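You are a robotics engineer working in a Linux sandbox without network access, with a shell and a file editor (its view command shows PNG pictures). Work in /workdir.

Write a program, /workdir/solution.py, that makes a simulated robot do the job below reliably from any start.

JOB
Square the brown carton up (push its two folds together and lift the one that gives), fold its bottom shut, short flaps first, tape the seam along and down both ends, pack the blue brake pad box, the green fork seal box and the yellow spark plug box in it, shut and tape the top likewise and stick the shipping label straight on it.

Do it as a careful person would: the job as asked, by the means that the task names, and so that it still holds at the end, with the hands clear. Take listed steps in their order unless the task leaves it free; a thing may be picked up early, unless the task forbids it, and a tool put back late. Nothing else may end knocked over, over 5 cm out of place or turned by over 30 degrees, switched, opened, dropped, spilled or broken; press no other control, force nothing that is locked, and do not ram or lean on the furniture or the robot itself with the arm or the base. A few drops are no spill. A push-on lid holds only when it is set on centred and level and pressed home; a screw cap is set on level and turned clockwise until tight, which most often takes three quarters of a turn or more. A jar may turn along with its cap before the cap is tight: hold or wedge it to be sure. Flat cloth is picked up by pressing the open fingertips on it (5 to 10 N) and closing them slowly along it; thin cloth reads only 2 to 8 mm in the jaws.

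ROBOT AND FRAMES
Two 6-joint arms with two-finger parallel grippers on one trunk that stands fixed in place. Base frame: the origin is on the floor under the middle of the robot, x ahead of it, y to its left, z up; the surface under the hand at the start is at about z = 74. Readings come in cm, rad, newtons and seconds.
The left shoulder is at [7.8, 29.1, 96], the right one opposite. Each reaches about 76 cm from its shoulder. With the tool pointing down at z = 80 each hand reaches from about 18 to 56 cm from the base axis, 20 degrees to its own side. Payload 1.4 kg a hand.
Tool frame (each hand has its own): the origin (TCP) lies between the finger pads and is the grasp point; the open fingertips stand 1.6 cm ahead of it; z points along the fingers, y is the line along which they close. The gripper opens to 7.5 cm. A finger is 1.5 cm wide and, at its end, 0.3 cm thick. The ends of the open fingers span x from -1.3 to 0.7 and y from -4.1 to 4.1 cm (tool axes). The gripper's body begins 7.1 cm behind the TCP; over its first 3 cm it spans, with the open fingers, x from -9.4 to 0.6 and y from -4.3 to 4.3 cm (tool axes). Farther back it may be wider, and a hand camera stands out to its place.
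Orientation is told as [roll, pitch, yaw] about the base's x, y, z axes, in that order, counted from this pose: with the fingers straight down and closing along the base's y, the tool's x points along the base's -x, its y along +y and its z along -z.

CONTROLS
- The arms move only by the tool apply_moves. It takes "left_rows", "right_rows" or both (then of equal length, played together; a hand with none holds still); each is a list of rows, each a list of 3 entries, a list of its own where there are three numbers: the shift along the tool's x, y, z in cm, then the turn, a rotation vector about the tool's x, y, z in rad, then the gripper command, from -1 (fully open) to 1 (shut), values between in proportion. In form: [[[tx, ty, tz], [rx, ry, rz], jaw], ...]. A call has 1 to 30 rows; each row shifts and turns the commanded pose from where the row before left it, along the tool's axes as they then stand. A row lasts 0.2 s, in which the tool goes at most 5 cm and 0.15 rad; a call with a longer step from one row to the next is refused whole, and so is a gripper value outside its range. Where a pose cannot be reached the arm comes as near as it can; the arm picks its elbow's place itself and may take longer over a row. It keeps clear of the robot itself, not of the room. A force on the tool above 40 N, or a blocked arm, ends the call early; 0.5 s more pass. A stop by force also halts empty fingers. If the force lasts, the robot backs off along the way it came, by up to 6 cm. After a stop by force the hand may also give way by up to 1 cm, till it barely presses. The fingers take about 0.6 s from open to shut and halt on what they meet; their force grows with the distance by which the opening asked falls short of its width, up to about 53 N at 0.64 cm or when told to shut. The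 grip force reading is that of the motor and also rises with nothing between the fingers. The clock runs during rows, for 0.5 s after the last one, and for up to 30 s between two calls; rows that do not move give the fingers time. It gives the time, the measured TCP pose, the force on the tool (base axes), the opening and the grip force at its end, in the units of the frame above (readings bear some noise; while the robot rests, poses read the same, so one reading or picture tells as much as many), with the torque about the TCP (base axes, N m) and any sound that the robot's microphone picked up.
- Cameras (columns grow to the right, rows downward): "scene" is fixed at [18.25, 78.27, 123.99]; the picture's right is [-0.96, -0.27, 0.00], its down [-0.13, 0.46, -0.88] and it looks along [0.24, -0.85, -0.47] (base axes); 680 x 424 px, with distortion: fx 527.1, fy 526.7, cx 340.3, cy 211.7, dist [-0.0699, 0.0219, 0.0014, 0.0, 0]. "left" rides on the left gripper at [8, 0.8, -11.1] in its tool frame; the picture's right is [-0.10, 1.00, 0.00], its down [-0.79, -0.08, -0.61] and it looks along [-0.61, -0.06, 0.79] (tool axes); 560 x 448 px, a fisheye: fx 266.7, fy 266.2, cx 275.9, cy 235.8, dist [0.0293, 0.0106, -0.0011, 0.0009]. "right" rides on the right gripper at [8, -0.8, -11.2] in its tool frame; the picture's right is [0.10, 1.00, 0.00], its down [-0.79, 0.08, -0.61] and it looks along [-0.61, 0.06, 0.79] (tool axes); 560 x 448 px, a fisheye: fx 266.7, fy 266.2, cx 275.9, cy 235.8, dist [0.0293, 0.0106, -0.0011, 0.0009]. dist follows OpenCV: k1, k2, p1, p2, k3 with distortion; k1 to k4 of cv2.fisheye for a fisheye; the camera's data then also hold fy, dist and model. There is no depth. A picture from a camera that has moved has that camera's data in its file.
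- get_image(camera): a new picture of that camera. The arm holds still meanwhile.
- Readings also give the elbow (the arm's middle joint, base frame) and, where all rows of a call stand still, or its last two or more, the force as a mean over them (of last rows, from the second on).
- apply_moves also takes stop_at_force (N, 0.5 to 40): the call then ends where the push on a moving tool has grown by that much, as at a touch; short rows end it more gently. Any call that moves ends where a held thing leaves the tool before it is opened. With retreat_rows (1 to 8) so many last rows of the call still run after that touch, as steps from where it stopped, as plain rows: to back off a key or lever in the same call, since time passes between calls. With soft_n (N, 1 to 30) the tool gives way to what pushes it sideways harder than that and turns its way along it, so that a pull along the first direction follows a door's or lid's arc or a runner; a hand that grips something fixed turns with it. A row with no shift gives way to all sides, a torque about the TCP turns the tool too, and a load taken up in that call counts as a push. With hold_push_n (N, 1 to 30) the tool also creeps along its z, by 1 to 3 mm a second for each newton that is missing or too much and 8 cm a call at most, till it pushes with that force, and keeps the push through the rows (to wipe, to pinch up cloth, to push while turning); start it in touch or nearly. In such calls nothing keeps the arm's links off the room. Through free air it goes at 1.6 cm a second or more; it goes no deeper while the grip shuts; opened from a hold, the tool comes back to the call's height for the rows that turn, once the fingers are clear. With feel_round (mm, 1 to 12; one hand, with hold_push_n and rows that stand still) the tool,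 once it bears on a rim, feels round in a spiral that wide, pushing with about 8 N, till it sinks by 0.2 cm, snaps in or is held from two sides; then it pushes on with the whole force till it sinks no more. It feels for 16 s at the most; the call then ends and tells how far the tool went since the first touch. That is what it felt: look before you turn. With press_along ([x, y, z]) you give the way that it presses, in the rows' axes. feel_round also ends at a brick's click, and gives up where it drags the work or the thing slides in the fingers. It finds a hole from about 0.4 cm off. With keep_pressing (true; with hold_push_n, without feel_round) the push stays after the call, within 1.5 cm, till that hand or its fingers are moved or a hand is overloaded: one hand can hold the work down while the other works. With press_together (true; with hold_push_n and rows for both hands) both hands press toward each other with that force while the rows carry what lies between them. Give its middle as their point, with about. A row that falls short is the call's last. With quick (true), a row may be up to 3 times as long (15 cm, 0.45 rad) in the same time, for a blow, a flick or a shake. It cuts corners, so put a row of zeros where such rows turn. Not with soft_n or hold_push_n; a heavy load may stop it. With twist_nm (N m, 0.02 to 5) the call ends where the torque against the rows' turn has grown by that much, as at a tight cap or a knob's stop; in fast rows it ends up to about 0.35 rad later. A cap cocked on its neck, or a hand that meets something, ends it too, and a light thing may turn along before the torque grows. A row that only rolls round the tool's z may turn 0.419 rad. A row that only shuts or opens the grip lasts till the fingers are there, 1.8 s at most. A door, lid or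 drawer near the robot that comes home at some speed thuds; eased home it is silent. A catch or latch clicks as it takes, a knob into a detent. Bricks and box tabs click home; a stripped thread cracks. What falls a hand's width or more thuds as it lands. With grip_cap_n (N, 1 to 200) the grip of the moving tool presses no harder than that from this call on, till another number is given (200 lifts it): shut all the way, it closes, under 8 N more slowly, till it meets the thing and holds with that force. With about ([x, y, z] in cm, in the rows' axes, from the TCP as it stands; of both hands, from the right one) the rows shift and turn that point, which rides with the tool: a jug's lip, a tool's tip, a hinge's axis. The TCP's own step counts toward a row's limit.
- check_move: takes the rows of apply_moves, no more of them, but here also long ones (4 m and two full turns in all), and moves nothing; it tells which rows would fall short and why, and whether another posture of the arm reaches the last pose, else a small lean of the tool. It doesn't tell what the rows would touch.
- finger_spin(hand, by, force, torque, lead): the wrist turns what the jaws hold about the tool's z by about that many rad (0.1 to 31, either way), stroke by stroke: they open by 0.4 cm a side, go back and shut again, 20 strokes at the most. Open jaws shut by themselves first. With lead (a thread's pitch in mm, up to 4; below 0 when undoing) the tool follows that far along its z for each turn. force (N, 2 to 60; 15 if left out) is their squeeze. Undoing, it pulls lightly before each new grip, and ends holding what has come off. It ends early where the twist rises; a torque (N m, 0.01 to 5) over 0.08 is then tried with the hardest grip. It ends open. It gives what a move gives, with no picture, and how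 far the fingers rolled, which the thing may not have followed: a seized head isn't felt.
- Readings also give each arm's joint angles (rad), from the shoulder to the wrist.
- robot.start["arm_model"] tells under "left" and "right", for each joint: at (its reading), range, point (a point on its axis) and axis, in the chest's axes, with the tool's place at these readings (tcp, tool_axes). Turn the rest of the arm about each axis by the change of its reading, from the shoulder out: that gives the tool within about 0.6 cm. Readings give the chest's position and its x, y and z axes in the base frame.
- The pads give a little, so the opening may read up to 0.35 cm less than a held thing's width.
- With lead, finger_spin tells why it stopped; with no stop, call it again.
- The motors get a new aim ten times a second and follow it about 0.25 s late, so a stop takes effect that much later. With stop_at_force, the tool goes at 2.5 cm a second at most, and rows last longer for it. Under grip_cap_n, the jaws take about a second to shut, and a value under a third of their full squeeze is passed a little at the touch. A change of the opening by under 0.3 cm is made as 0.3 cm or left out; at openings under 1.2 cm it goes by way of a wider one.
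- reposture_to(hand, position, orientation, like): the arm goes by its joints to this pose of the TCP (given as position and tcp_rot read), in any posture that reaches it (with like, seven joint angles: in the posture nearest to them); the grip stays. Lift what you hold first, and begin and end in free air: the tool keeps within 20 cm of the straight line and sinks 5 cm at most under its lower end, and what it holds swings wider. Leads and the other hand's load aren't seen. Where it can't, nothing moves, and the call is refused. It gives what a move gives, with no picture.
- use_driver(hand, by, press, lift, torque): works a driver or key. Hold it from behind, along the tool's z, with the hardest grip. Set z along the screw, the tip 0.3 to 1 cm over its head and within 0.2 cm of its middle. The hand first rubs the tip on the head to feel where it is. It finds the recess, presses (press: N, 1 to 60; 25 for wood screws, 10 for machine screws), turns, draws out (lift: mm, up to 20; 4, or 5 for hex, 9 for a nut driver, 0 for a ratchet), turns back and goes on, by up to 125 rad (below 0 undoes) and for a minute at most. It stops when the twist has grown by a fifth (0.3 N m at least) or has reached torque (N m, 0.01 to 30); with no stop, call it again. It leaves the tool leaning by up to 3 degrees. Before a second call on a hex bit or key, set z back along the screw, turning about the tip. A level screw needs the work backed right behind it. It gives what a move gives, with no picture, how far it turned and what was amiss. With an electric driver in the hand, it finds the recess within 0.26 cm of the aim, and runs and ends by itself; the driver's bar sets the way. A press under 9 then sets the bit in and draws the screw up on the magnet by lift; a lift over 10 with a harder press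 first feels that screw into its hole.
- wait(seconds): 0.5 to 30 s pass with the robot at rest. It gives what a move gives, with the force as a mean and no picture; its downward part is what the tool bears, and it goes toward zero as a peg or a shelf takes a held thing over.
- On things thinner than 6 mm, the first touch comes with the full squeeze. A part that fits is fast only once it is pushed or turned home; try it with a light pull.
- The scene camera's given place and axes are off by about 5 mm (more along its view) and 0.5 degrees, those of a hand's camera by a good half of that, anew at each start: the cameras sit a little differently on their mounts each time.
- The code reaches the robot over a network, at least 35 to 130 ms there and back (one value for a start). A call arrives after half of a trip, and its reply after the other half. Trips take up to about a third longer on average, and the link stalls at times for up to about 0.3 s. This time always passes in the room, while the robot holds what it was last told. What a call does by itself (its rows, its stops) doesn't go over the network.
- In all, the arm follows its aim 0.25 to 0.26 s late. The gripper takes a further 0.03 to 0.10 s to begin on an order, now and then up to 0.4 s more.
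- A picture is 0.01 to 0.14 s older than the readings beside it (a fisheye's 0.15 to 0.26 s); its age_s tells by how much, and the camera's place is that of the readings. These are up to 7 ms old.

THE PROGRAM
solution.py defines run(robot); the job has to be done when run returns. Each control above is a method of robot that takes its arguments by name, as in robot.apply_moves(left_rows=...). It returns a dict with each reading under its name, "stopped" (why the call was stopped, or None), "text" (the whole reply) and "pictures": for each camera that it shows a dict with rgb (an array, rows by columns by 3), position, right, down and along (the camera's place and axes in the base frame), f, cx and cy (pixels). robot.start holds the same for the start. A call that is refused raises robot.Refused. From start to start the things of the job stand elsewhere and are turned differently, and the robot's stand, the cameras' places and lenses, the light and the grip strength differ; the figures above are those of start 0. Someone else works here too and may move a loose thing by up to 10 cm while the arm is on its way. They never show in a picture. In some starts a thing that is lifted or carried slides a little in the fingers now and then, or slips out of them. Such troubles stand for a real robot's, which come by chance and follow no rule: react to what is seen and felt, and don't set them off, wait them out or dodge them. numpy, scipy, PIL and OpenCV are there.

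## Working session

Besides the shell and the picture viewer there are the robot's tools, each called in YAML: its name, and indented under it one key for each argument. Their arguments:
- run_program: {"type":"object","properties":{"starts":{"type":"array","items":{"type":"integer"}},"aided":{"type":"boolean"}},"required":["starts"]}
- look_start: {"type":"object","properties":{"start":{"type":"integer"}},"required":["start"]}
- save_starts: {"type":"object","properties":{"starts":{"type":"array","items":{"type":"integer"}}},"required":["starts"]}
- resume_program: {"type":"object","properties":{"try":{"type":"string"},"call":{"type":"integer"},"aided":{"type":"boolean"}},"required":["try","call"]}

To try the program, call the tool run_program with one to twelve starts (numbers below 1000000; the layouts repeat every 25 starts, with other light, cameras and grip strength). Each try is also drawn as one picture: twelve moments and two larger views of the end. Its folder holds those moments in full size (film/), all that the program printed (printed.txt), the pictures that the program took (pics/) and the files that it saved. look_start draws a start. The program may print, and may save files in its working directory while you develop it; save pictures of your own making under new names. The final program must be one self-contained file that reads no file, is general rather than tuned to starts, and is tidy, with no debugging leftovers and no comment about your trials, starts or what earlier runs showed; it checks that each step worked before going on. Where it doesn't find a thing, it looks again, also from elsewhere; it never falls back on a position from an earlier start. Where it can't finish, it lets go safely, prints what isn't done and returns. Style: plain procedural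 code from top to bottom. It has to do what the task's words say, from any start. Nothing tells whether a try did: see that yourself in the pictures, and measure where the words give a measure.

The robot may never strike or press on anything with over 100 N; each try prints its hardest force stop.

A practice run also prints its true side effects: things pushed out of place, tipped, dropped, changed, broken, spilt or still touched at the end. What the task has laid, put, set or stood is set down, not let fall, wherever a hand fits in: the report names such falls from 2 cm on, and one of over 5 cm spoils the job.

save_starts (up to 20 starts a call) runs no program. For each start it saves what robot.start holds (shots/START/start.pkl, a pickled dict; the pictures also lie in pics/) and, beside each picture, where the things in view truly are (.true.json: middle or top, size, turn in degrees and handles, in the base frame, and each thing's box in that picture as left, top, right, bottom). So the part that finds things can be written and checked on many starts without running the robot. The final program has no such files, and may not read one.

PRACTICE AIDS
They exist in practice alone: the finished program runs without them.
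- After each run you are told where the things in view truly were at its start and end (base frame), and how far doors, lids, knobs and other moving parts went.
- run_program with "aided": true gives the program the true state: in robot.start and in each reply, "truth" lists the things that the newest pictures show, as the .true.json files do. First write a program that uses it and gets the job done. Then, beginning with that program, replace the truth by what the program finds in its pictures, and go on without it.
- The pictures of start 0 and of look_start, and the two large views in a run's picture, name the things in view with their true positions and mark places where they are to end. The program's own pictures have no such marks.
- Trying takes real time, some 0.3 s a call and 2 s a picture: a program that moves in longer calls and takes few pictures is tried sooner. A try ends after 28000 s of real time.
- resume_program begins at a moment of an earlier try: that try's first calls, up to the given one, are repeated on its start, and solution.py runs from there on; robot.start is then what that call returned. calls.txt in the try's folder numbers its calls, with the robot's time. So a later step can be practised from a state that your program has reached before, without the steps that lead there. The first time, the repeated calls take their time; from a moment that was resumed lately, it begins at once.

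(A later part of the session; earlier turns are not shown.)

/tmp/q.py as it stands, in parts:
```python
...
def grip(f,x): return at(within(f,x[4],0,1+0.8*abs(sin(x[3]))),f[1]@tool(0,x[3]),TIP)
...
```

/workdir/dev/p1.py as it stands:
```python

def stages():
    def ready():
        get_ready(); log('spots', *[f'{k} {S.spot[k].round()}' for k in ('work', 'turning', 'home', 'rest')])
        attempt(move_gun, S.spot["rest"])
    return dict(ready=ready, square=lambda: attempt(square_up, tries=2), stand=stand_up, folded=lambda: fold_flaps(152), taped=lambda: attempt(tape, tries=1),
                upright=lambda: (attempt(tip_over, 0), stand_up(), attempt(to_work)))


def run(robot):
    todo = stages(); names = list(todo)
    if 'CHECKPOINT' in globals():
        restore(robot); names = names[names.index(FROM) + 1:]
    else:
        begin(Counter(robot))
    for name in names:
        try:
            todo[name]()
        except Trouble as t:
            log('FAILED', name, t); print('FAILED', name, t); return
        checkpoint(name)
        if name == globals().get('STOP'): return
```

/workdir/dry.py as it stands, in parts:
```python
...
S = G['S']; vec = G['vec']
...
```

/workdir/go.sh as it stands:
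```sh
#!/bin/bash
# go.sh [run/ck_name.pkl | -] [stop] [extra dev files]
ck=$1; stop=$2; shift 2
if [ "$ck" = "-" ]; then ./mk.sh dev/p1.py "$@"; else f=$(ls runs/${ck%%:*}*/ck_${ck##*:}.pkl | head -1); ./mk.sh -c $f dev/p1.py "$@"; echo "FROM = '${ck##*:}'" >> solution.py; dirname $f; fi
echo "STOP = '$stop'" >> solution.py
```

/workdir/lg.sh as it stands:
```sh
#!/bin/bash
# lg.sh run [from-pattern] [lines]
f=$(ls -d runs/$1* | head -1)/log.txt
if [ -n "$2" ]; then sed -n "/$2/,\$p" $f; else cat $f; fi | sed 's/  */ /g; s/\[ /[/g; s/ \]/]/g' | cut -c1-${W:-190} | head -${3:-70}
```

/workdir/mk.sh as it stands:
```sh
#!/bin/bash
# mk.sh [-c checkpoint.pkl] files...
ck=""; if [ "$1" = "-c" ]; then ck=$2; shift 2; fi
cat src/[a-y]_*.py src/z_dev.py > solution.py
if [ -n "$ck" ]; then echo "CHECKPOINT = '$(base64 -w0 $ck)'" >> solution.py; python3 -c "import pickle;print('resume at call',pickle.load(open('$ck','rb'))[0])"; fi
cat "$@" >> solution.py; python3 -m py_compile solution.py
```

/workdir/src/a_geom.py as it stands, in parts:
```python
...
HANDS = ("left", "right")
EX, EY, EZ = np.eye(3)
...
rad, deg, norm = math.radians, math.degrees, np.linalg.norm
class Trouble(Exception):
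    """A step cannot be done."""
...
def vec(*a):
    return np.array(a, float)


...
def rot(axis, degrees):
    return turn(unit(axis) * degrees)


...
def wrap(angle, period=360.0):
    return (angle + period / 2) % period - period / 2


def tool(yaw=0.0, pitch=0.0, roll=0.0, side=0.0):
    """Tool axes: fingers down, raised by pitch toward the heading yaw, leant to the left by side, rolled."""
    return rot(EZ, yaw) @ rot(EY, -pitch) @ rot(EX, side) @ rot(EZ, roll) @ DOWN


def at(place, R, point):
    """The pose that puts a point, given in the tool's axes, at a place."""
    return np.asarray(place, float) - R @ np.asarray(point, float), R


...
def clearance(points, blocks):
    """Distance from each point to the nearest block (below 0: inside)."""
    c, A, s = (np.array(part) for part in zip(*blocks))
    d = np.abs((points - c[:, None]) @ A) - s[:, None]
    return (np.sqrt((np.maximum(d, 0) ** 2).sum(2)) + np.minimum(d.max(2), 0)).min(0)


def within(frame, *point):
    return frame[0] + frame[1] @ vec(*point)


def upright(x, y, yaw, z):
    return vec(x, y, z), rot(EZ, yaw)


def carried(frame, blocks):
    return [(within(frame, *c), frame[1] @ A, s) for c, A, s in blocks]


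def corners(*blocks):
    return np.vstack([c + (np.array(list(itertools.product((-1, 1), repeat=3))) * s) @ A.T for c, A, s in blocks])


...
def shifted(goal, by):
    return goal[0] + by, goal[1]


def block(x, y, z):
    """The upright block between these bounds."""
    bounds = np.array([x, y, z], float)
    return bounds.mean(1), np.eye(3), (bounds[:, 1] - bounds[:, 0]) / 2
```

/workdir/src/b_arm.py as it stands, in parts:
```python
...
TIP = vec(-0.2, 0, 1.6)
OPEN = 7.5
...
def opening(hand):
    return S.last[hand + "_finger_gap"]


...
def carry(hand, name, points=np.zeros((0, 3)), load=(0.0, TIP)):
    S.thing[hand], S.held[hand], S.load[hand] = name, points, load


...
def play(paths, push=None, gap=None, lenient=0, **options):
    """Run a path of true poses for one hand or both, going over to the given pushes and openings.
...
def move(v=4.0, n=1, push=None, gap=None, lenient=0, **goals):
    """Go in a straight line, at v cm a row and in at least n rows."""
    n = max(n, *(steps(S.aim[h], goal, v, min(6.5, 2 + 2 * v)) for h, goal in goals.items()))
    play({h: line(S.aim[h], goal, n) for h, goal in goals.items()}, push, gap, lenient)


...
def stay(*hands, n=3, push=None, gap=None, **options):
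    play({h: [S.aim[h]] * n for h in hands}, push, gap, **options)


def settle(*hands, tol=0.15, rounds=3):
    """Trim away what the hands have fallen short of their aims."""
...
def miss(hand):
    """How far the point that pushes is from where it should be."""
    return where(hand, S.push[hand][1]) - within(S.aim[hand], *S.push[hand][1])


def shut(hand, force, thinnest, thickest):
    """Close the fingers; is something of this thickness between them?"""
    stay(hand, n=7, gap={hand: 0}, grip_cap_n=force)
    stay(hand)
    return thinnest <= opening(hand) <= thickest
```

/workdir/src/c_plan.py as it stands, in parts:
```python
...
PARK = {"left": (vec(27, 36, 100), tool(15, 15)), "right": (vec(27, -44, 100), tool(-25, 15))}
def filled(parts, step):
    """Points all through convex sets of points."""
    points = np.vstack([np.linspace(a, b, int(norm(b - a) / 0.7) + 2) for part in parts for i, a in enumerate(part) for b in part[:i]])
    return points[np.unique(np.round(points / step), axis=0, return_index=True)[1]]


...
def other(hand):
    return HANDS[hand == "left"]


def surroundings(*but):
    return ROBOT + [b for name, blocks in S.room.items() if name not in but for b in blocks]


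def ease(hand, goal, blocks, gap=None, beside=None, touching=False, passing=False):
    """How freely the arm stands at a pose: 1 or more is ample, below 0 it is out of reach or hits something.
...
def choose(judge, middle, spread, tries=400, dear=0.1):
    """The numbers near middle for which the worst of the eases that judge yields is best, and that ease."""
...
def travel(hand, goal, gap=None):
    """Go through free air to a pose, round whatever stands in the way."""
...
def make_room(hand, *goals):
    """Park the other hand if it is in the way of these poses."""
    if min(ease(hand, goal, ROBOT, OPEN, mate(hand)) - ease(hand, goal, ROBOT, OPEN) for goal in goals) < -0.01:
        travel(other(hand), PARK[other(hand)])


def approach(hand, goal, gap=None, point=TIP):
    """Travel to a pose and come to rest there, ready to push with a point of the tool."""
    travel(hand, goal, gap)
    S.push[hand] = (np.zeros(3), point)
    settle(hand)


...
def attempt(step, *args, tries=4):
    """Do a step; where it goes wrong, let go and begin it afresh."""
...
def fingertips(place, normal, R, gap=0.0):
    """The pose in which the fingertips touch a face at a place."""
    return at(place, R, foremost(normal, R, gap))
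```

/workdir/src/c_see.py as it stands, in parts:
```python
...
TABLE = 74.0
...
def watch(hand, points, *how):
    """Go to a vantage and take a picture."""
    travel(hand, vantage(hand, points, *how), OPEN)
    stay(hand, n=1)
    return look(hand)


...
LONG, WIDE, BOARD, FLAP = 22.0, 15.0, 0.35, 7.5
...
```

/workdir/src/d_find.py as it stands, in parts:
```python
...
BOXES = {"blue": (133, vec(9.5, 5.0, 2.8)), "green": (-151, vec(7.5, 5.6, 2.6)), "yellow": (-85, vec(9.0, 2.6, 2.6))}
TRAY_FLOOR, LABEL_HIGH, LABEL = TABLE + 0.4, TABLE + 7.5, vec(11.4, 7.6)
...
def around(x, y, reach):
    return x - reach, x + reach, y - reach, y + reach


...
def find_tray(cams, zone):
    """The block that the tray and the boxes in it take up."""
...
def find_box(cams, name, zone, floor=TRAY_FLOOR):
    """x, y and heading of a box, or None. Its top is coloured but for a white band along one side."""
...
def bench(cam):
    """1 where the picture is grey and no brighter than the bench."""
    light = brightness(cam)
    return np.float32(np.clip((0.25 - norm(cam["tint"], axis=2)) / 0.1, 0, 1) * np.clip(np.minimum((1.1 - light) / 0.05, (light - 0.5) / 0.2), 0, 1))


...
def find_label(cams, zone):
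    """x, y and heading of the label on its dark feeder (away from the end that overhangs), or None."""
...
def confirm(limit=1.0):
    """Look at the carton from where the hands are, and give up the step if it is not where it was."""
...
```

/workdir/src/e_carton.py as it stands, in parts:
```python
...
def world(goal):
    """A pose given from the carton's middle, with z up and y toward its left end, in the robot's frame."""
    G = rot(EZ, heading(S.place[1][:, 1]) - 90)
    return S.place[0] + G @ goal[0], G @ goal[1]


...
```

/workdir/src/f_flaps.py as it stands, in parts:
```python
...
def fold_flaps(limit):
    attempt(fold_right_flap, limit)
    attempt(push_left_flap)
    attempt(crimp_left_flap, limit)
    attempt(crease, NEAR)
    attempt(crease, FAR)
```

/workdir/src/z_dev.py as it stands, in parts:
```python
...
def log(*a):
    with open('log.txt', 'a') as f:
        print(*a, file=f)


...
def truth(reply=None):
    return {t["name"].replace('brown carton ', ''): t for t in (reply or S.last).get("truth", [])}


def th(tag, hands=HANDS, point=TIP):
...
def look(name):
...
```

```bash
cd /workdir && cat > src/h_pack.py <<'E'


# ---------------------------------------------------------------- packing

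# The hand just fits the carton, so each box is gripped off its middle and has its own place on the floor.
# Grip: the tool's pitch, and how far the box's middle is ahead of the fingertips.
# Place: of the fingertips across and along the carton and over its floor, and the hand's lean.
GRIPS = {"blue": (3, 3.5), "green": (-12, -2.5), "yellow": (-5, 1.5)}
PLACES = {"blue": (3.0, -1.2, 2.2, 13), "green": (2.8, 1.9, 2.7, 14), "yellow": (-2.1, 0.2, 2.4, 3)}
FLOOR = TABLE + 0.8


def note_label(x):
    S.spot["label"], S.room["feeder"] = x, carried(upright(*x, 0), [block((-3.5, 8.6), (-6, 6), (TABLE, LABEL_HIGH))])


def seek_supplies(x, y):
    """Find the tray and the label's feeder round a place."""
    tray = label = None
    for how in ((14, 32, 20), (10, 34, 50), (18, 30, -10)):
        cams = [watch("left", corners(block((x - 16, x + 20), (y - 14, y + 14), (TABLE, TABLE + 4))), *how)]
        tray = tray or find_tray(cams, around(x, y, 30))
        label = find_label(cams, around(x + 12, y, 26)) if label is None else label
        if tray is not None and label is not None:
            S.room["tray"], S.room["boxes"] = [tray], [(tray[0] + EZ, tray[1], tray[2] + (-1.5, -1.5, 1))]
            return note_label(label)
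    raise Trouble("the tray and the label were not both found")


def footing(x):
    """The axes of a box at x, y and heading, on the tray or on the bench."""
    return upright(*x, TRAY_FLOOR if clearance(vec(*x[:2], TRAY_FLOOR)[None], S.room["tray"])[0] < 0 else TABLE)


def box_block(name, x):
    half = BOXES[name][1] / 2
    return (*shifted(footing(x), half[2] * EZ), half)


def note_box(name, x):
    S.spot[name], S.room[name] = x, [box_block(name, x)]


def seek_box(name):
    """Look for a box where it should lie, then farther afield. Its neighbours are noted too."""
    x, y = S.spot.get(name, S.room["tray"][0][0])[:2]
    near = "left" if y > -8 else "right"
    for hand, reach, turned in ((near, 10, 0), (other(near), 16, 0), (near, 22, 30), (near, 22, -30)):
        travel(other(hand), PARK[other(hand)])
        cams = [watch(hand, corners(block((x - reach, x + reach), (y - reach, y + reach), (TABLE, TABLE))), 10, 15 + reach / 2, turned)]
        found = {each: find_box(cams, each, around(x, y, reach + 14), TRAY_FLOOR) for each in list(BOXES)[list(BOXES).index(name):]}
        for each, spot in found.items():
            if spot is not None:
                note_box(each, spot)
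        if found[name] is not None:
            return S.room.pop("boxes", None)
    raise Trouble(f"the {name} box was not found")


def holding(x, grip, up=0.0):
    return at(within(footing(x), -grip[1], 0, 1.2 + up), tool(x[2], grip[0]), TIP)


def box_gap(name):
    return min(OPEN, BOXES[name][1][1] + 2)


def facing(hand, name, x, grip):
    """How freely a hand grips a box at x, y and heading from its better end, and the heading for that."""
    blocks, ends = surroundings(name, "tray"), (vec(*x), x + vec(0, 0, 180))
    return max(((min(ease(hand, holding(x, grip, up), blocks, box_gap(name)) for up in (0, 5)), x) for x in ends), key=lambda end: end[0])


def take_box(hand, name, grip):
    size, was = BOXES[name][1], facing(hand, name, S.spot[name], grip)[1]
    make_room(hand, holding(was, grip, 5), holding(was, grip))
    approach(hand, holding(was, grip, 5), box_gap(name))
    x = find_box([look(hand)], name, around(*was[:2], 12), footing(was)[0][2])
    if x is None or norm(x[:2] - was[:2]) > 2 or abs(wrap(x[2] - was[2], 180)) > 15:
        raise Trouble(f"the {name} box has moved")
    x[2] = was[2] + wrap(x[2] - was[2], 180); log('again', x - was)
    note_box(name, x)
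    for up in (2.5, 0):
        move(v=0.8, **{hand: holding(x, grip, up)})
        settle(hand)
    if not shut(hand, 30, size[1] - 0.6, size[1] + 0.4):
        raise Trouble(f"the {name} box is not between the fingers")
    (p, R), S.grip = holding(x, grip), grip
    points = (filled([corners(*S.room.pop(name))], 1.5) - p) @ R
    carry(hand, name, points, (WEIGHTS[name], points.mean(0)))
    move(v=1, **{hand: holding(x, grip, 5)}); th('box', [hand]); log(*[(k, t['centre'], t.get('yaw'), t.get('tilt')) for k, t in truth().items() if name in k])
    settle(hand)


def hand_on(hand, name):
    """Set the box that a hand holds down where the right hand can take it for packing."""
    size, things = BOXES[name][1], [b for each, blocks in S.room.items() if each not in ("table", "tray") for b in blocks]
    edge, (tray, axes, half) = corners(*S.room["table"])[:, 0].min(), S.room["tray"][0]
    blocks = surroundings("tray")

    def judge(x):
        points = within(footing(x), 0, 0, 0.5) + np.array([(a, b, 0) for a in (-1, -0.3, 0.3, 1) for b in (-1, 1)]) * size / 2 @ footing(x)[1].T
        out = (np.abs((points - tray) @ axes) - half)[:, :2].max(1)
        yield max(out.min() - 1, -out.max() - 1) / 1.2
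        yield (points[:, 0].min() - edge - 4) / 2
        yield (clearance(points, things).min() - 1) / 1.5
        yield min(ease(hand, holding(x, S.grip, up), blocks, box_gap(name), touching=True) for up in (0.5, 5)) + 0.3
        yield facing("right", name, x, GRIPS[name])[0]

    seeds = [vec(*tray[:2], 0) + offset for offset in ((-2, -7, -20), (-4, -18, -20), (-8, -16, -70))]
    x, worst = max((choose(judge, seed, (5, 5, 25), 300, 0.05) for seed in seeds), key=lambda found: found[1]); log('hand on', x, worst)
    if worst < -0.2:
        raise Trouble(f"there is no room to set the {name} box down")
    approach(hand, holding(x, S.grip, 4))
    move(v=0.5, **{hand: holding(x, S.grip)}, push={hand: -1.5 * EZ}); th('put', [hand])
    carry(hand, None)
    note_box(name, x)
    stay(hand, n=4, push={hand: np.zeros(3)}, gap={hand: box_gap(name)})
    move(v=1.5, **{hand: holding(x, S.grip, 5)})


def stowing(name, high):
    """The right hand's pose with its fingertips this high over the carton's floor, on the way to a box's place."""
    across, along, _, lean = PLACES[name]
    across, lean = (np.interp(high, (5, 10), ends) for ends in ((across, 1.8), (lean, 13)))
    return world(at(vec(across, along, FLOOR + high - S.place[0][2]), rot(EY, -lean) @ tool(-90, GRIPS[name][0]), TIP))


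def is_packed(name):
    approach("right", stowing("yellow", 20))
    cam = look("right")
    x = find_box([cam], name, around(*S.place[0][:2], 16), FLOOR)
    return x is not None and np.all(np.abs(world((np.zeros(3), np.eye(3)))[1][:2, :2].T @ (x[:2] - S.place[0][:2])) < (WIDE / 2, LONG / 2))


def stow(name):
    """Lower the box into the carton and let go of it just over the floor."""
    make_room("right", stowing(name, 21))
    approach("right", stowing(name, 21))
    confirm(2.5)
    move(v=1, right=stowing(name, 20))
    settle("right")
    for top, low in ((20, 9), (9, 5), (5, PLACES[name][2])):
        play(dict(right=[stowing(name, high) for high in np.linspace(top, low, 12)[1:]])); th('in%d' % low, ['right'])
        if norm(miss("right")) > 1.5:
            play(dict(right=[stowing(name, high) for high in np.linspace(low, 21, 16)[1:]]))
            raise Trouble("the hand does not go into the carton")
        settle("right", rounds=1)
    log(*[(k, t['centre'], t.get('yaw'), t.get('tilt')) for k, t in truth().items() if name in k])
    carry("right", None)
    stay("right", n=5, gap=dict(right=opening("right") + 0.7))
    play(dict(right=[stowing(name, high) for high in np.linspace(PLACES[name][2], 21, 20)[1:]])); th('out', ['right'])


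def pack(name):
    if not any(S.thing.values()):
        if name in S.spot and norm(S.spot[name][:2] - S.place[0][:2]) < 16 and is_packed(name):
            return
        seek_box(name)
        if facing("right", name, S.spot[name], GRIPS[name])[0] < 0.4:
            ways = {hand: choose(lambda p: [facing(hand, name, S.spot[name], (p[0], 0))[0]], (22,), (10,), 40) for hand in HANDS}
            hand = max(HANDS, key=lambda hand: ways[hand][1]); log('ways', ways)
            take_box(hand, name, (ways[hand][0][0], 0))
    for hand in HANDS:
        if S.thing[hand] and (hand, S.grip) != ("right", GRIPS[name]):
            hand_on(hand, name)
    if not S.thing["right"]:
        take_box("right", name, GRIPS[name])
    stow(name)
    S.spot[name] = vec(*S.place[0][:2], 0)
    if not is_packed(name):
        raise Trouble(f"the {name} box is not in the carton")


WEIGHTS = {"blue": 1.0, "green": 1.0, "yellow": 0.5}
E
python3 - <<'E'
s=open('dev/p1.py').read()
s=s.replace("attempt(to_work)))","attempt(to_work)),\n                blue=lambda: attempt(pack, 'blue', tries=2), green=lambda: attempt(pack, 'green', tries=2), yellow=lambda: attempt(pack, 'yellow', tries=2),\n                topfolded=lambda: fold_flaps(148), toptaped=lambda: attempt(tape, tries=1))")
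open('dev/p1.py','w').write(s)
E
./go.sh 086:upright yellow; cat dry.py
```

```text
resume at call 529
runs/086_start1
"""dry.py [start]: run solution.py on an ideal kinematic stand-in, to catch typos and reach errors"""
import re, time, sys, pickle, json, runpy, os, base64, numpy as np, traceback
from scipy.spatial.transform import Rotation
DIR = os.environ.get('DRY', '/tmp/dry'); os.makedirs(DIR, exist_ok=True)
G = {}
exec(compile(open('/workdir/solution.py').read(), '/workdir/solution.py', 'exec'), G)
class Robot:
    class Refused(Exception): pass
    def __init__(s, k):
        s.start = pickle.load(open(f'/workdir/shots/{k % 25}/start.pkl', 'rb'))
        T = {}
        for c in ('scene', 'left', 'right'):
            for t in json.load(open(f'/workdir/shots/{k % 25}/pics/000_{c}.true.json'))['things']: T[t['name']] = t
        s.start['truth'] = list(T.values())
        s.r = {k: v for k, v in s.start.items() if k != 'pictures'}
        s.P = {h: G['reading'](h, s.r) for h in ('left', 'right')}
        s.P0 = dict(s.P)
        if 'CHECKPOINT' in G:
            s.P = dict(pickle.loads(base64.b64decode(G['CHECKPOINT']))[1]['cmd'])
            for h in s.P: s.put(h); s.start.update(s.r)
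        s.n = 0
    def put(s, h):
        p, R = s.P[h]
        s.r[h + '_position'], s.r[h + '_tcp_rot'] = p, Rotation.from_matrix(R @ G['DOWN']).as_euler('xyz')
    def apply_moves(s, left_rows=None, right_rows=None, **k):
        s.n += 1
        for h, rows in (('left', left_rows), ('right', right_rows)):
            if rows is None: continue
            assert 1 <= len(rows) <= 30
            p, R = s.P[h]
            for t, w, j in rows:
                assert np.linalg.norm(t) <= 5 and np.linalg.norm(w) <= 0.15 and -1 <= j <= 1, (t, w, j)
                p, R = p + R @ np.array(t), R @ Rotation.from_rotvec(w).as_matrix()
            s.P[h] = p, R; s.put(h)
            if not (j > 0.999 and S.thing.get(h)): s.r[h + '_finger_gap'] = (1 - j) * 3.75
        s.r['time'] += 0.5 + 0.2 * len(left_rows or right_rows)
        s.r['text'] = ''
        return dict(s.r)
    def wait(s, seconds): return dict(s.r)
    def get_image(s, camera):
        return dict(pictures={camera: s.start['pictures'][camera]})
S = G['S']; vec = G['vec']
def fake_calibrate():
    for h in ('left', 'right'): G['learn_eye'](G['develop'](h, S.last['pictures'][h]))
    G['swing'](**G['PARK']); T = G['truth'](); c = T.get('brown carton') or T['left top flap']
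    return np.array([*c['centre'][:2], 0.0]) - (0 if 'size' in c else np.array([8.5, 3.5, 0]))
G['calibrate'] = fake_calibrate
def named(n): return [t for k, t in G['truth']().items() if k.startswith(n)][0]
def f_box(cams, n, *a, **k): return S.spot[n] if n in S.spot else vec(*named(n)['centre'][:2], named(n)['yaw'] % 180)
def f_tray(*a): y = named('yellow'); return vec(*y['centre'][:2], 74.7), G['rot'](G['EZ'], y['yaw'] + 89), vec(12, 8, 0.7)
def f_gun(cams, z): return S.spot['gun'] if 'gun' in S.spot else vec(S.place[0][0] + 17, S.place[0][1] + 7.5 - 44, -8)
G.update(find_box=f_box, find_tray=f_tray, find_gun=f_gun, find_label=lambda *a: vec(*named('shipping')['centre'][:2], named('shipping')['yaw'] + 90),
         find_carton=lambda cams, place, shape, *a: (place, shape, 1.0), refine=lambda cams, f, b, x, *a, **k: (x, 1.0), keep=lambda *a: 0, hued=lambda *a: 0,
         look=lambda n: None, th=lambda *a: 0, shut=lambda h, f, a, b: G['stay'](h, gap={h: 0}) or S.last.update({h + '_finger_gap': (a + b) / 2}) or S.robot.r.r.update({h + '_finger_gap': (a + b) / 2}) or True)
if os.path.exists('/workdir/dry_more.py'): exec(open('/workdir/dry_more.py').read())
_pose = G['pose']
G['pose'] = lambda h: G['S'].aim.get(h) or _pose(h)
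os.chdir(DIR)
for k in (sys.argv[1:] or ['0']):
    if os.path.exists('log.txt'): os.remove('log.txt')
    r = Robot(int(k)); [d.clear() for d in (S.aim, S.room, S.spot)]; t0 = time.time()
    try:
        G['run'](r); print(k, 'ok', r.n, 'cpu %.0f' % (time.time() - t0), [l.strip() for l in open('log.txt') if l.startswith('TROUBLE') or l.startswith('decide') and float(l.split()[-1]) < 0.45 or l.startswith('plan') and float(re.search(r' (-?[.\d]+) ', l).group(1)) < 0.45])
    except Exception as e:
        tb = traceback.extract_tb(e.__traceback__)
        print(k, 'FAIL', repr(e), [t.name + ':%d' % t.lineno for t in tb[2:]], flush=True)
        os.system('grep -B2 -m1 -e REACH -e TROUBLE log.txt | cut -c1-150')
```

resume_program:
  try: "086_start1"
  call: 529
  aided: true

```text
start 1: the program ran to its end; ended at 1041 s after 44 calls; force stops 0; side effects: none; picture: runs/090_start1/film.png
truly, at the start (base frame, cm): brown carton middle [48.0, -12.0, 74.2], turned -90.0 degrees; blue brake pad box middle [46.6, 25.2, 75.8], turned -9.0 degrees; brown carton inside top [43.5, -12.0, 81.8], turned -90.0 degrees; green fork seal box middle [43.9, 10.5, 75.7], turned -10.0 degrees; yellow spark plug box middle [45.8, 17.7, 75.7], turned -8.0 degrees; shipping label middle [59.9, 13.0, 81.5], turned -90.0 degrees; brown carton left bottom flap middle [39.5, -8.5, 74.8], turned to 0.0 degrees (shut 90.0, open 0.0); brown carton front bottom flap middle [39.1, -12.0, 74.2], turned to 0.0 degrees (shut 90.0, open 0.0); brown carton left wall middle [48.0, -8.5, 74.8], turned to 2.0 degrees (shut 90.0, open 0.0); brown carton back bottom flap middle [39.1, -27.0, 75.1], turned to 0.0 degrees (shut 90.0, open 0.0); brown carton right bottom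 flap middle [39.5, -30.5, 74.4], turned to -0.0 degrees (shut 90.0, open 0.0); brown carton back wall middle [48.0, -27.0, 75.1], turned to 178.0 degrees (shut 90.0, open 0.0); brown carton left top flap middle [56.5, -8.5, 74.8], turned to 0.0 degrees (shut 90.0, open 0.0); brown carton front top flap middle [56.9, -12.0, 74.2], turned to 0.0 degrees (shut 90.0, open 0.0); brown carton right wall middle [48.0, -30.5, 74.4], turned to 2.0 degrees (shut 90.0, open 0.0); brown carton back top flap middle [56.9, -27.0, 75.1], turned to 0.0 degrees (shut 90.0, open 0.0)
truly, at the end (base frame, cm): brown carton middle [52.3, -17.9, 79.2], turned -54.0 degrees; blue brake pad box middle [47.3, 27.4, 76.9], turned -10.0 degrees; green fork seal box middle [44.0, 11.1, 75.7], turned -10.0 degrees; yellow spark plug box middle [45.9, 18.3, 75.7], turned -8.0 degrees; shipping label middle [59.9, 13.0, 81.5], turned -90.0 degrees; orange spares tray middle [45.5, 18.4, 74.7], turned -100.0 degrees; label feeder middle [62.5, 13.0, 77.7], turned -90.0 degrees; brown carton back top flap middle [40.0, -27.2, 88.1], turned to 0.7 degrees (shut 90.0, open 0.0); brown carton back wall middle [40.0, -27.2, 79.2], turned to 91.4 degrees (shut 90.0, open 0.0); brown carton right top flap middle [52.6, -31.6, 87.7], turned to 1.5 degrees (shut 90.0, open 0.0); red tape gun middle [40.5, -59.4, 76.9], turned 28.0 degrees; brown carton left top flap middle [39.6, -13.5, 87.7], turned to -0.0 degrees (shut 90.0, open 0.0); brown carton right wall middle [52.7, -31.6, 79.2], turned to 88.6 degrees (shut 90.0, open 0.0); brown carton back bottom flap middle [43.1, -25.0, 74.2], turned to 90.3 degrees (shut 90.0, open 0.0); brown carton front top flap middle [52.2, -18.0, 88.1], turned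 to 0.6 degrees (shut 90.0, open 0.0); brown carton left wall middle [39.6, -13.5, 79.2], turned to 88.6 degrees (shut 90.0, open 0.0)
truly, parts that move: brown carton left bottom flap turns from 90 (shut) to 0 (open) degrees: 0 at the start, 0 to 0 on the way, 0 at the end; brown carton front bottom flap turns from 90 (shut) to 0 (open) degrees: 0 at the start, 0 to 0 on the way, 0 at the end; brown carton left wall turns from 90 (shut) to 0 (open) degrees: 2 at the start, 2 to 88.6 on the way, 88.6 at the end; brown carton back bottom flap turns from 90 (shut) to 0 (open) degrees: 0 at the start, 0 to 90.3 on the way, 90.3 at the end; brown carton right bottom flap turns from 90 (shut) to 0 (open) degrees: -0 at the start, -0 to 90.7 on the way, 90.7 at the end; brown carton back wall turns from 90 (shut) to 0 (open) degrees: 178 at the start, 91.4 to 178 on the way, 91.4 at the end; brown carton left top flap turns from 90 (shut) to 0 (open) degrees: 0 at the start, 0 to 0 on the way, -0 at the end; brown carton front top flap turns from 90 (shut) to 0 (open) degrees: 0 at the start, 0 to 0.6 on the way, 0.6 at the end
FAILED blue the blue box is not between the fingers
```

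```bash
cd /workdir && W=200 ./lg.sh 090; cat runs/090*/printed.txt | tail -3
```

```text
== pack blue
blue [46.61 24.46 169.48] 0.86 0.8
green [43.94 9.88 169.46] 0.74 0.54
yellow [45.68 16.97 171.11] 0.87 0.44
ways {'left': (array([22.]), 1.0), 'right': (array([45.6]), -10.198684810789079)}
blue [46.84 25.54 170.12] 0.83 0.53
again [0.23 1.08 0.65]
TROUBLE the blue box is not between the fingers
== pack blue
blue [47.36 26.39 -2.43] 0.42 0.19
green [44.06 10.61 169.84] 0.71 0.44
yellow [45.89 18.11 163.69] 0.89 0.29
blue [48.38 28.37 167.41] 0.75 0.59
green [37.84 35.54 90.] 0.23 0.0
yellow [46.41 17.97 171.06] 0.86 0.46
ways {'left': (array([22.]), 1.0), 'right': (array([45.6]), -15.0703406654705)}
blue [47.32 26.81 169.06] 0.44 0.39
again [-1.06 -1.55 1.65]
TROUBLE the blue box is not between the fingers
FAILED blue the blue box is not between the fingers
FAILED blue the blue box is not between the fingers
```

```bash
cd /workdir; ls; wc -l src/*.py dev/p1.py; cat src/h_pack.py
```

```text
L.py
__pycache__
ba.py
ba2.py
ck_a70_1.pkl
ck_a90_1.pkl
ck_cal_1.pkl
ck_creased.pkl
ck_down.pkl
ck_end.pkl
ck_gun_1.pkl
ck_half.pkl
ck_lab0.pkl
ck_lab1.pkl
ck_lab2.pkl
ck_lab4.pkl
ck_long.pkl
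ck_short1.pkl
ck_short2.pkl
ck_short3.pkl
ck_short4.pkl
ck_shut.pkl
ck_sq_1.pkl
ck_stand_1.pkl
ck_tape_1.pkl
ck_wall.pkl
ck_wall_1.pkl
col.py
crop.py
cs.py
dev
dry.py
dryall.sh
em.py
em2.py
em3.py
em4.py
f1.py
f2.py
fast.py
g1.py
go.sh
last.sh
lay.py
lay2.py
lg.sh
mk.sh
mont.py
ov.py
ov2.py
pics
plot.py
pnp.py
pr1.py
pr2.py
r1.py
r2.py
r3.py
r4.py
r5.py
r6.py
r7.py
r8.py
r9.py
runs
shots
solution.py
src
src_old
start0
t1.py
t2.py
t3.py
t4.py
t5.py
t6.py
t7.py
t8.py
t9.py
t_cal.py
v
  130 src/a_geom.py
  319 src/b_arm.py
  212 src/c_plan.py
  266 src/c_see.py
   92 src/d_cal.py
  171 src/d_find.py
  191 src/e_carton.py
  184 src/f_flaps.py
  242 src/g_tape.py
  175 src/h_pack.py
   17 src/y_run.py
   90 src/z_dev.py
   24 dev/p1.py
 2113 total


# ---------------------------------------------------------------- packing

# The hand just fits the carton, so each box is gripped off its middle and has its own place on the floor.
# Grip: the tool's pitch, and how far the box's middle is ahead of the fingertips.
# Place: of the fingertips across and along the carton and over its floor, and the hand's lean.
GRIPS = {"blue": (3, 3.5), "green": (-12, -2.5), "yellow": (-5, 1.5)}
PLACES = {"blue": (3.0, -1.2, 2.2, 13), "green": (2.8, 1.9, 2.7, 14), "yellow": (-2.1, 0.2, 2.4, 3)}
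FLOOR = TABLE + 0.8


def note_label(x):
    S.spot["label"], S.room["feeder"] = x, carried(upright(*x, 0), [block((-3.5, 8.6), (-6, 6), (TABLE, LABEL_HIGH))])


def seek_supplies(x, y):
    """Find the tray and the label's feeder round a place."""
    tray = label = None
    for how in ((14, 32, 20), (10, 34, 50), (18, 30, -10)):
        cams = [watch("left", corners(block((x - 16, x + 20), (y - 14, y + 14), (TABLE, TABLE + 4))), *how)]
        tray = tray or find_tray(cams, around(x, y, 30))
        label = find_label(cams, around(x + 12, y, 26)) if label is None else label
        if tray is not None and label is not None:
            S.room["tray"], S.room["boxes"] = [tray], [(tray[0] + EZ, tray[1], tray[2] + (-1.5, -1.5, 1))]
            return note_label(label)
    raise Trouble("the tray and the label were not both found")


def footing(x):
    """The axes of a box at x, y and heading, on the tray or on the bench."""
    return upright(*x, TRAY_FLOOR if clearance(vec(*x[:2], TRAY_FLOOR)[None], S.room["tray"])[0] < 0 else TABLE)


def box_block(name, x):
    half = BOXES[name][1] / 2
    return (*shifted(footing(x), half[2] * EZ), half)


def note_box(name, x):
    S.spot[name], S.room[name] = x, [box_block(name, x)]


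def seek_box(name):
    """Look for a box where it should lie, then farther afield. Its neighbours are noted too."""
    x, y = S.spot.get(name, S.room["tray"][0][0])[:2]
    near = "left" if y > -8 else "right"
    for hand, reach, turned in ((near, 10, 0), (other(near), 16, 0), (near, 22, 30), (near, 22, -30)):
        travel(other(hand), PARK[other(hand)])
        cams = [watch(hand, corners(block((x - reach, x + reach), (y - reach, y + reach), (TABLE, TABLE))), 10, 15 + reach / 2, turned)]
        found = {each: find_box(cams, each, around(x, y, reach + 14), TRAY_FLOOR) for each in list(BOXES)[list(BOXES).index(name):]}
        for each, spot in found.items():
            if spot is not None:
                note_box(each, spot)
        if found[name] is not None:
            return S.room.pop("boxes", None)
    raise Trouble(f"the {name} box was not found")


def holding(x, grip, up=0.0):
    return at(within(footing(x), -grip[1], 0, 1.2 + up), tool(x[2], grip[0]), TIP)


def box_gap(name):
    return min(OPEN, BOXES[name][1][1] + 2)


def facing(hand, name, x, grip):
    """How freely a hand grips a box at x, y and heading from its better end, and the heading for that."""
    blocks, ends = surroundings(name, "tray"), (vec(*x), x + vec(0, 0, 180))
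    return max(((min(ease(hand, holding(x, grip, up), blocks, box_gap(name)) for up in (0, 5)), x) for x in ends), key=lambda end: end[0])


def take_box(hand, name, grip):
    size, was = BOXES[name][1], facing(hand, name, S.spot[name], grip)[1]
    make_room(hand, holding(was, grip, 5), holding(was, grip))
    approach(hand, holding(was, grip, 5), box_gap(name))
    x = find_box([look(hand)], name, around(*was[:2], 12), footing(was)[0][2])
    if x is None or norm(x[:2] - was[:2]) > 2 or abs(wrap(x[2] - was[2], 180)) > 15:
        raise Trouble(f"the {name} box has moved")
    x[2] = was[2] + wrap(x[2] - was[2], 180); log('again', x - was)
    note_box(name, x)
    for up in (2.5, 0):
        move(v=0.8, **{hand: holding(x, grip, up)})
        settle(hand)
    if not shut(hand, 30, size[1] - 0.6, size[1] + 0.4):
        raise Trouble(f"the {name} box is not between the fingers")
    (p, R), S.grip = holding(x, grip), grip
    points = (filled([corners(*S.room.pop(name))], 1.5) - p) @ R
    carry(hand, name, points, (WEIGHTS[name], points.mean(0)))
    move(v=1, **{hand: holding(x, grip, 5)}); th('box', [hand]); log(*[(k, t['centre'], t.get('yaw'), t.get('tilt')) for k, t in truth().items() if name in k])
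    settle(hand)


def hand_on(hand, name):
    """Set the box that a hand holds down where the right hand can take it for packing."""
    size, things = BOXES[name][1], [b for each, blocks in S.room.items() if each not in ("table", "tray") for b in blocks]
    edge, (tray, axes, half) = corners(*S.room["table"])[:, 0].min(), S.room["tray"][0]
    blocks = surroundings("tray")

    def judge(x):
        points = within(footing(x), 0, 0, 0.5) + np.array([(a, b, 0) for a in (-1, -0.3, 0.3, 1) for b in (-1, 1)]) * size / 2 @ footing(x)[1].T
        out = (np.abs((points - tray) @ axes) - half)[:, :2].max(1)
        yield max(out.min() - 1, -out.max() - 1) / 1.2
        yield (points[:, 0].min() - edge - 4) / 2
        yield (clearance(points, things).min() - 1) / 1.5
        yield min(ease(hand, holding(x, S.grip, up), blocks, box_gap(name), touching=True) for up in (0.5, 5)) + 0.3
        yield facing("right", name, x, GRIPS[name])[0]

    seeds = [vec(*tray[:2], 0) + offset for offset in ((-2, -7, -20), (-4, -18, -20), (-8, -16, -70))]
    x, worst = max((choose(judge, seed, (5, 5, 25), 300, 0.05) for seed in seeds), key=lambda found: found[1]); log('hand on', x, worst)
    if worst < -0.2:
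        raise Trouble(f"there is no room to set the {name} box down")
    approach(hand, holding(x, S.grip, 4))
    move(v=0.5, **{hand: holding(x, S.grip)}, push={hand: -1.5 * EZ}); th('put', [hand])
    carry(hand, None)
    note_box(name, x)
    stay(hand, n=4, push={hand: np.zeros(3)}, gap={hand: box_gap(name)})
    move(v=1.5, **{hand: holding(x, S.grip, 5)})


def stowing(name, high):
    """The right hand's pose with its fingertips this high over the carton's floor, on the way to a box's place."""
    across, along, _, lean = PLACES[name]
    across, lean = (np.interp(high, (5, 10), ends) for ends in ((across, 1.8), (lean, 13)))
    return world(at(vec(across, along, FLOOR + high - S.place[0][2]), rot(EY, -lean) @ tool(-90, GRIPS[name][0]), TIP))


def is_packed(name):
    approach("right", stowing("yellow", 20))
    cam = look("right")
    x = find_box([cam], name, around(*S.place[0][:2], 16), FLOOR)
    return x is not None and np.all(np.abs(world((np.zeros(3), np.eye(3)))[1][:2, :2].T @ (x[:2] - S.place[0][:2])) < (WIDE / 2, LONG / 2))


def stow(name):
    """Lower the box into the carton and let go of it just over the floor."""
    make_room("right", stowing(name, 21))
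    approach("right", stowing(name, 21))
    confirm(2.5)
    move(v=1, right=stowing(name, 20))
    settle("right")
    for top, low in ((20, 9), (9, 5), (5, PLACES[name][2])):
        play(dict(right=[stowing(name, high) for high in np.linspace(top, low, 12)[1:]])); th('in%d' % low, ['right'])
        if norm(miss("right")) > 1.5:
            play(dict(right=[stowing(name, high) for high in np.linspace(low, 21, 16)[1:]]))
            raise Trouble("the hand does not go into the carton")
        settle("right", rounds=1)
    log(*[(k, t['centre'], t.get('yaw'), t.get('tilt')) for k, t in truth().items() if name in k])
    carry("right", None)
    stay("right", n=5, gap=dict(right=opening("right") + 0.7))
    play(dict(right=[stowing(name, high) for high in np.linspace(PLACES[name][2], 21, 20)[1:]])); th('out', ['right'])


def pack(name):
    if not any(S.thing.values()):
        if name in S.spot and norm(S.spot[name][:2] - S.place[0][:2]) < 16 and is_packed(name):
            return
        seek_box(name)
        if facing("right", name, S.spot[name], GRIPS[name])[0] < 0.4:
            ways = {hand: choose(lambda p: [facing(hand, name, S.spot[name], (p[0], 0))[0]], (22,), (10,), 40) for hand in HANDS}
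            hand = max(HANDS, key=lambda hand: ways[hand][1]); log('ways', ways)
            take_box(hand, name, (ways[hand][0][0], 0))
    for hand in HANDS:
        if S.thing[hand] and (hand, S.grip) != ("right", GRIPS[name]):
            hand_on(hand, name)
    if not S.thing["right"]:
        take_box("right", name, GRIPS[name])
    stow(name)
    S.spot[name] = vec(*S.place[0][:2], 0)
    if not is_packed(name):
        raise Trouble(f"the {name} box is not in the carton")


WEIGHTS = {"blue": 1.0, "green": 1.0, "yellow": 0.5}
```

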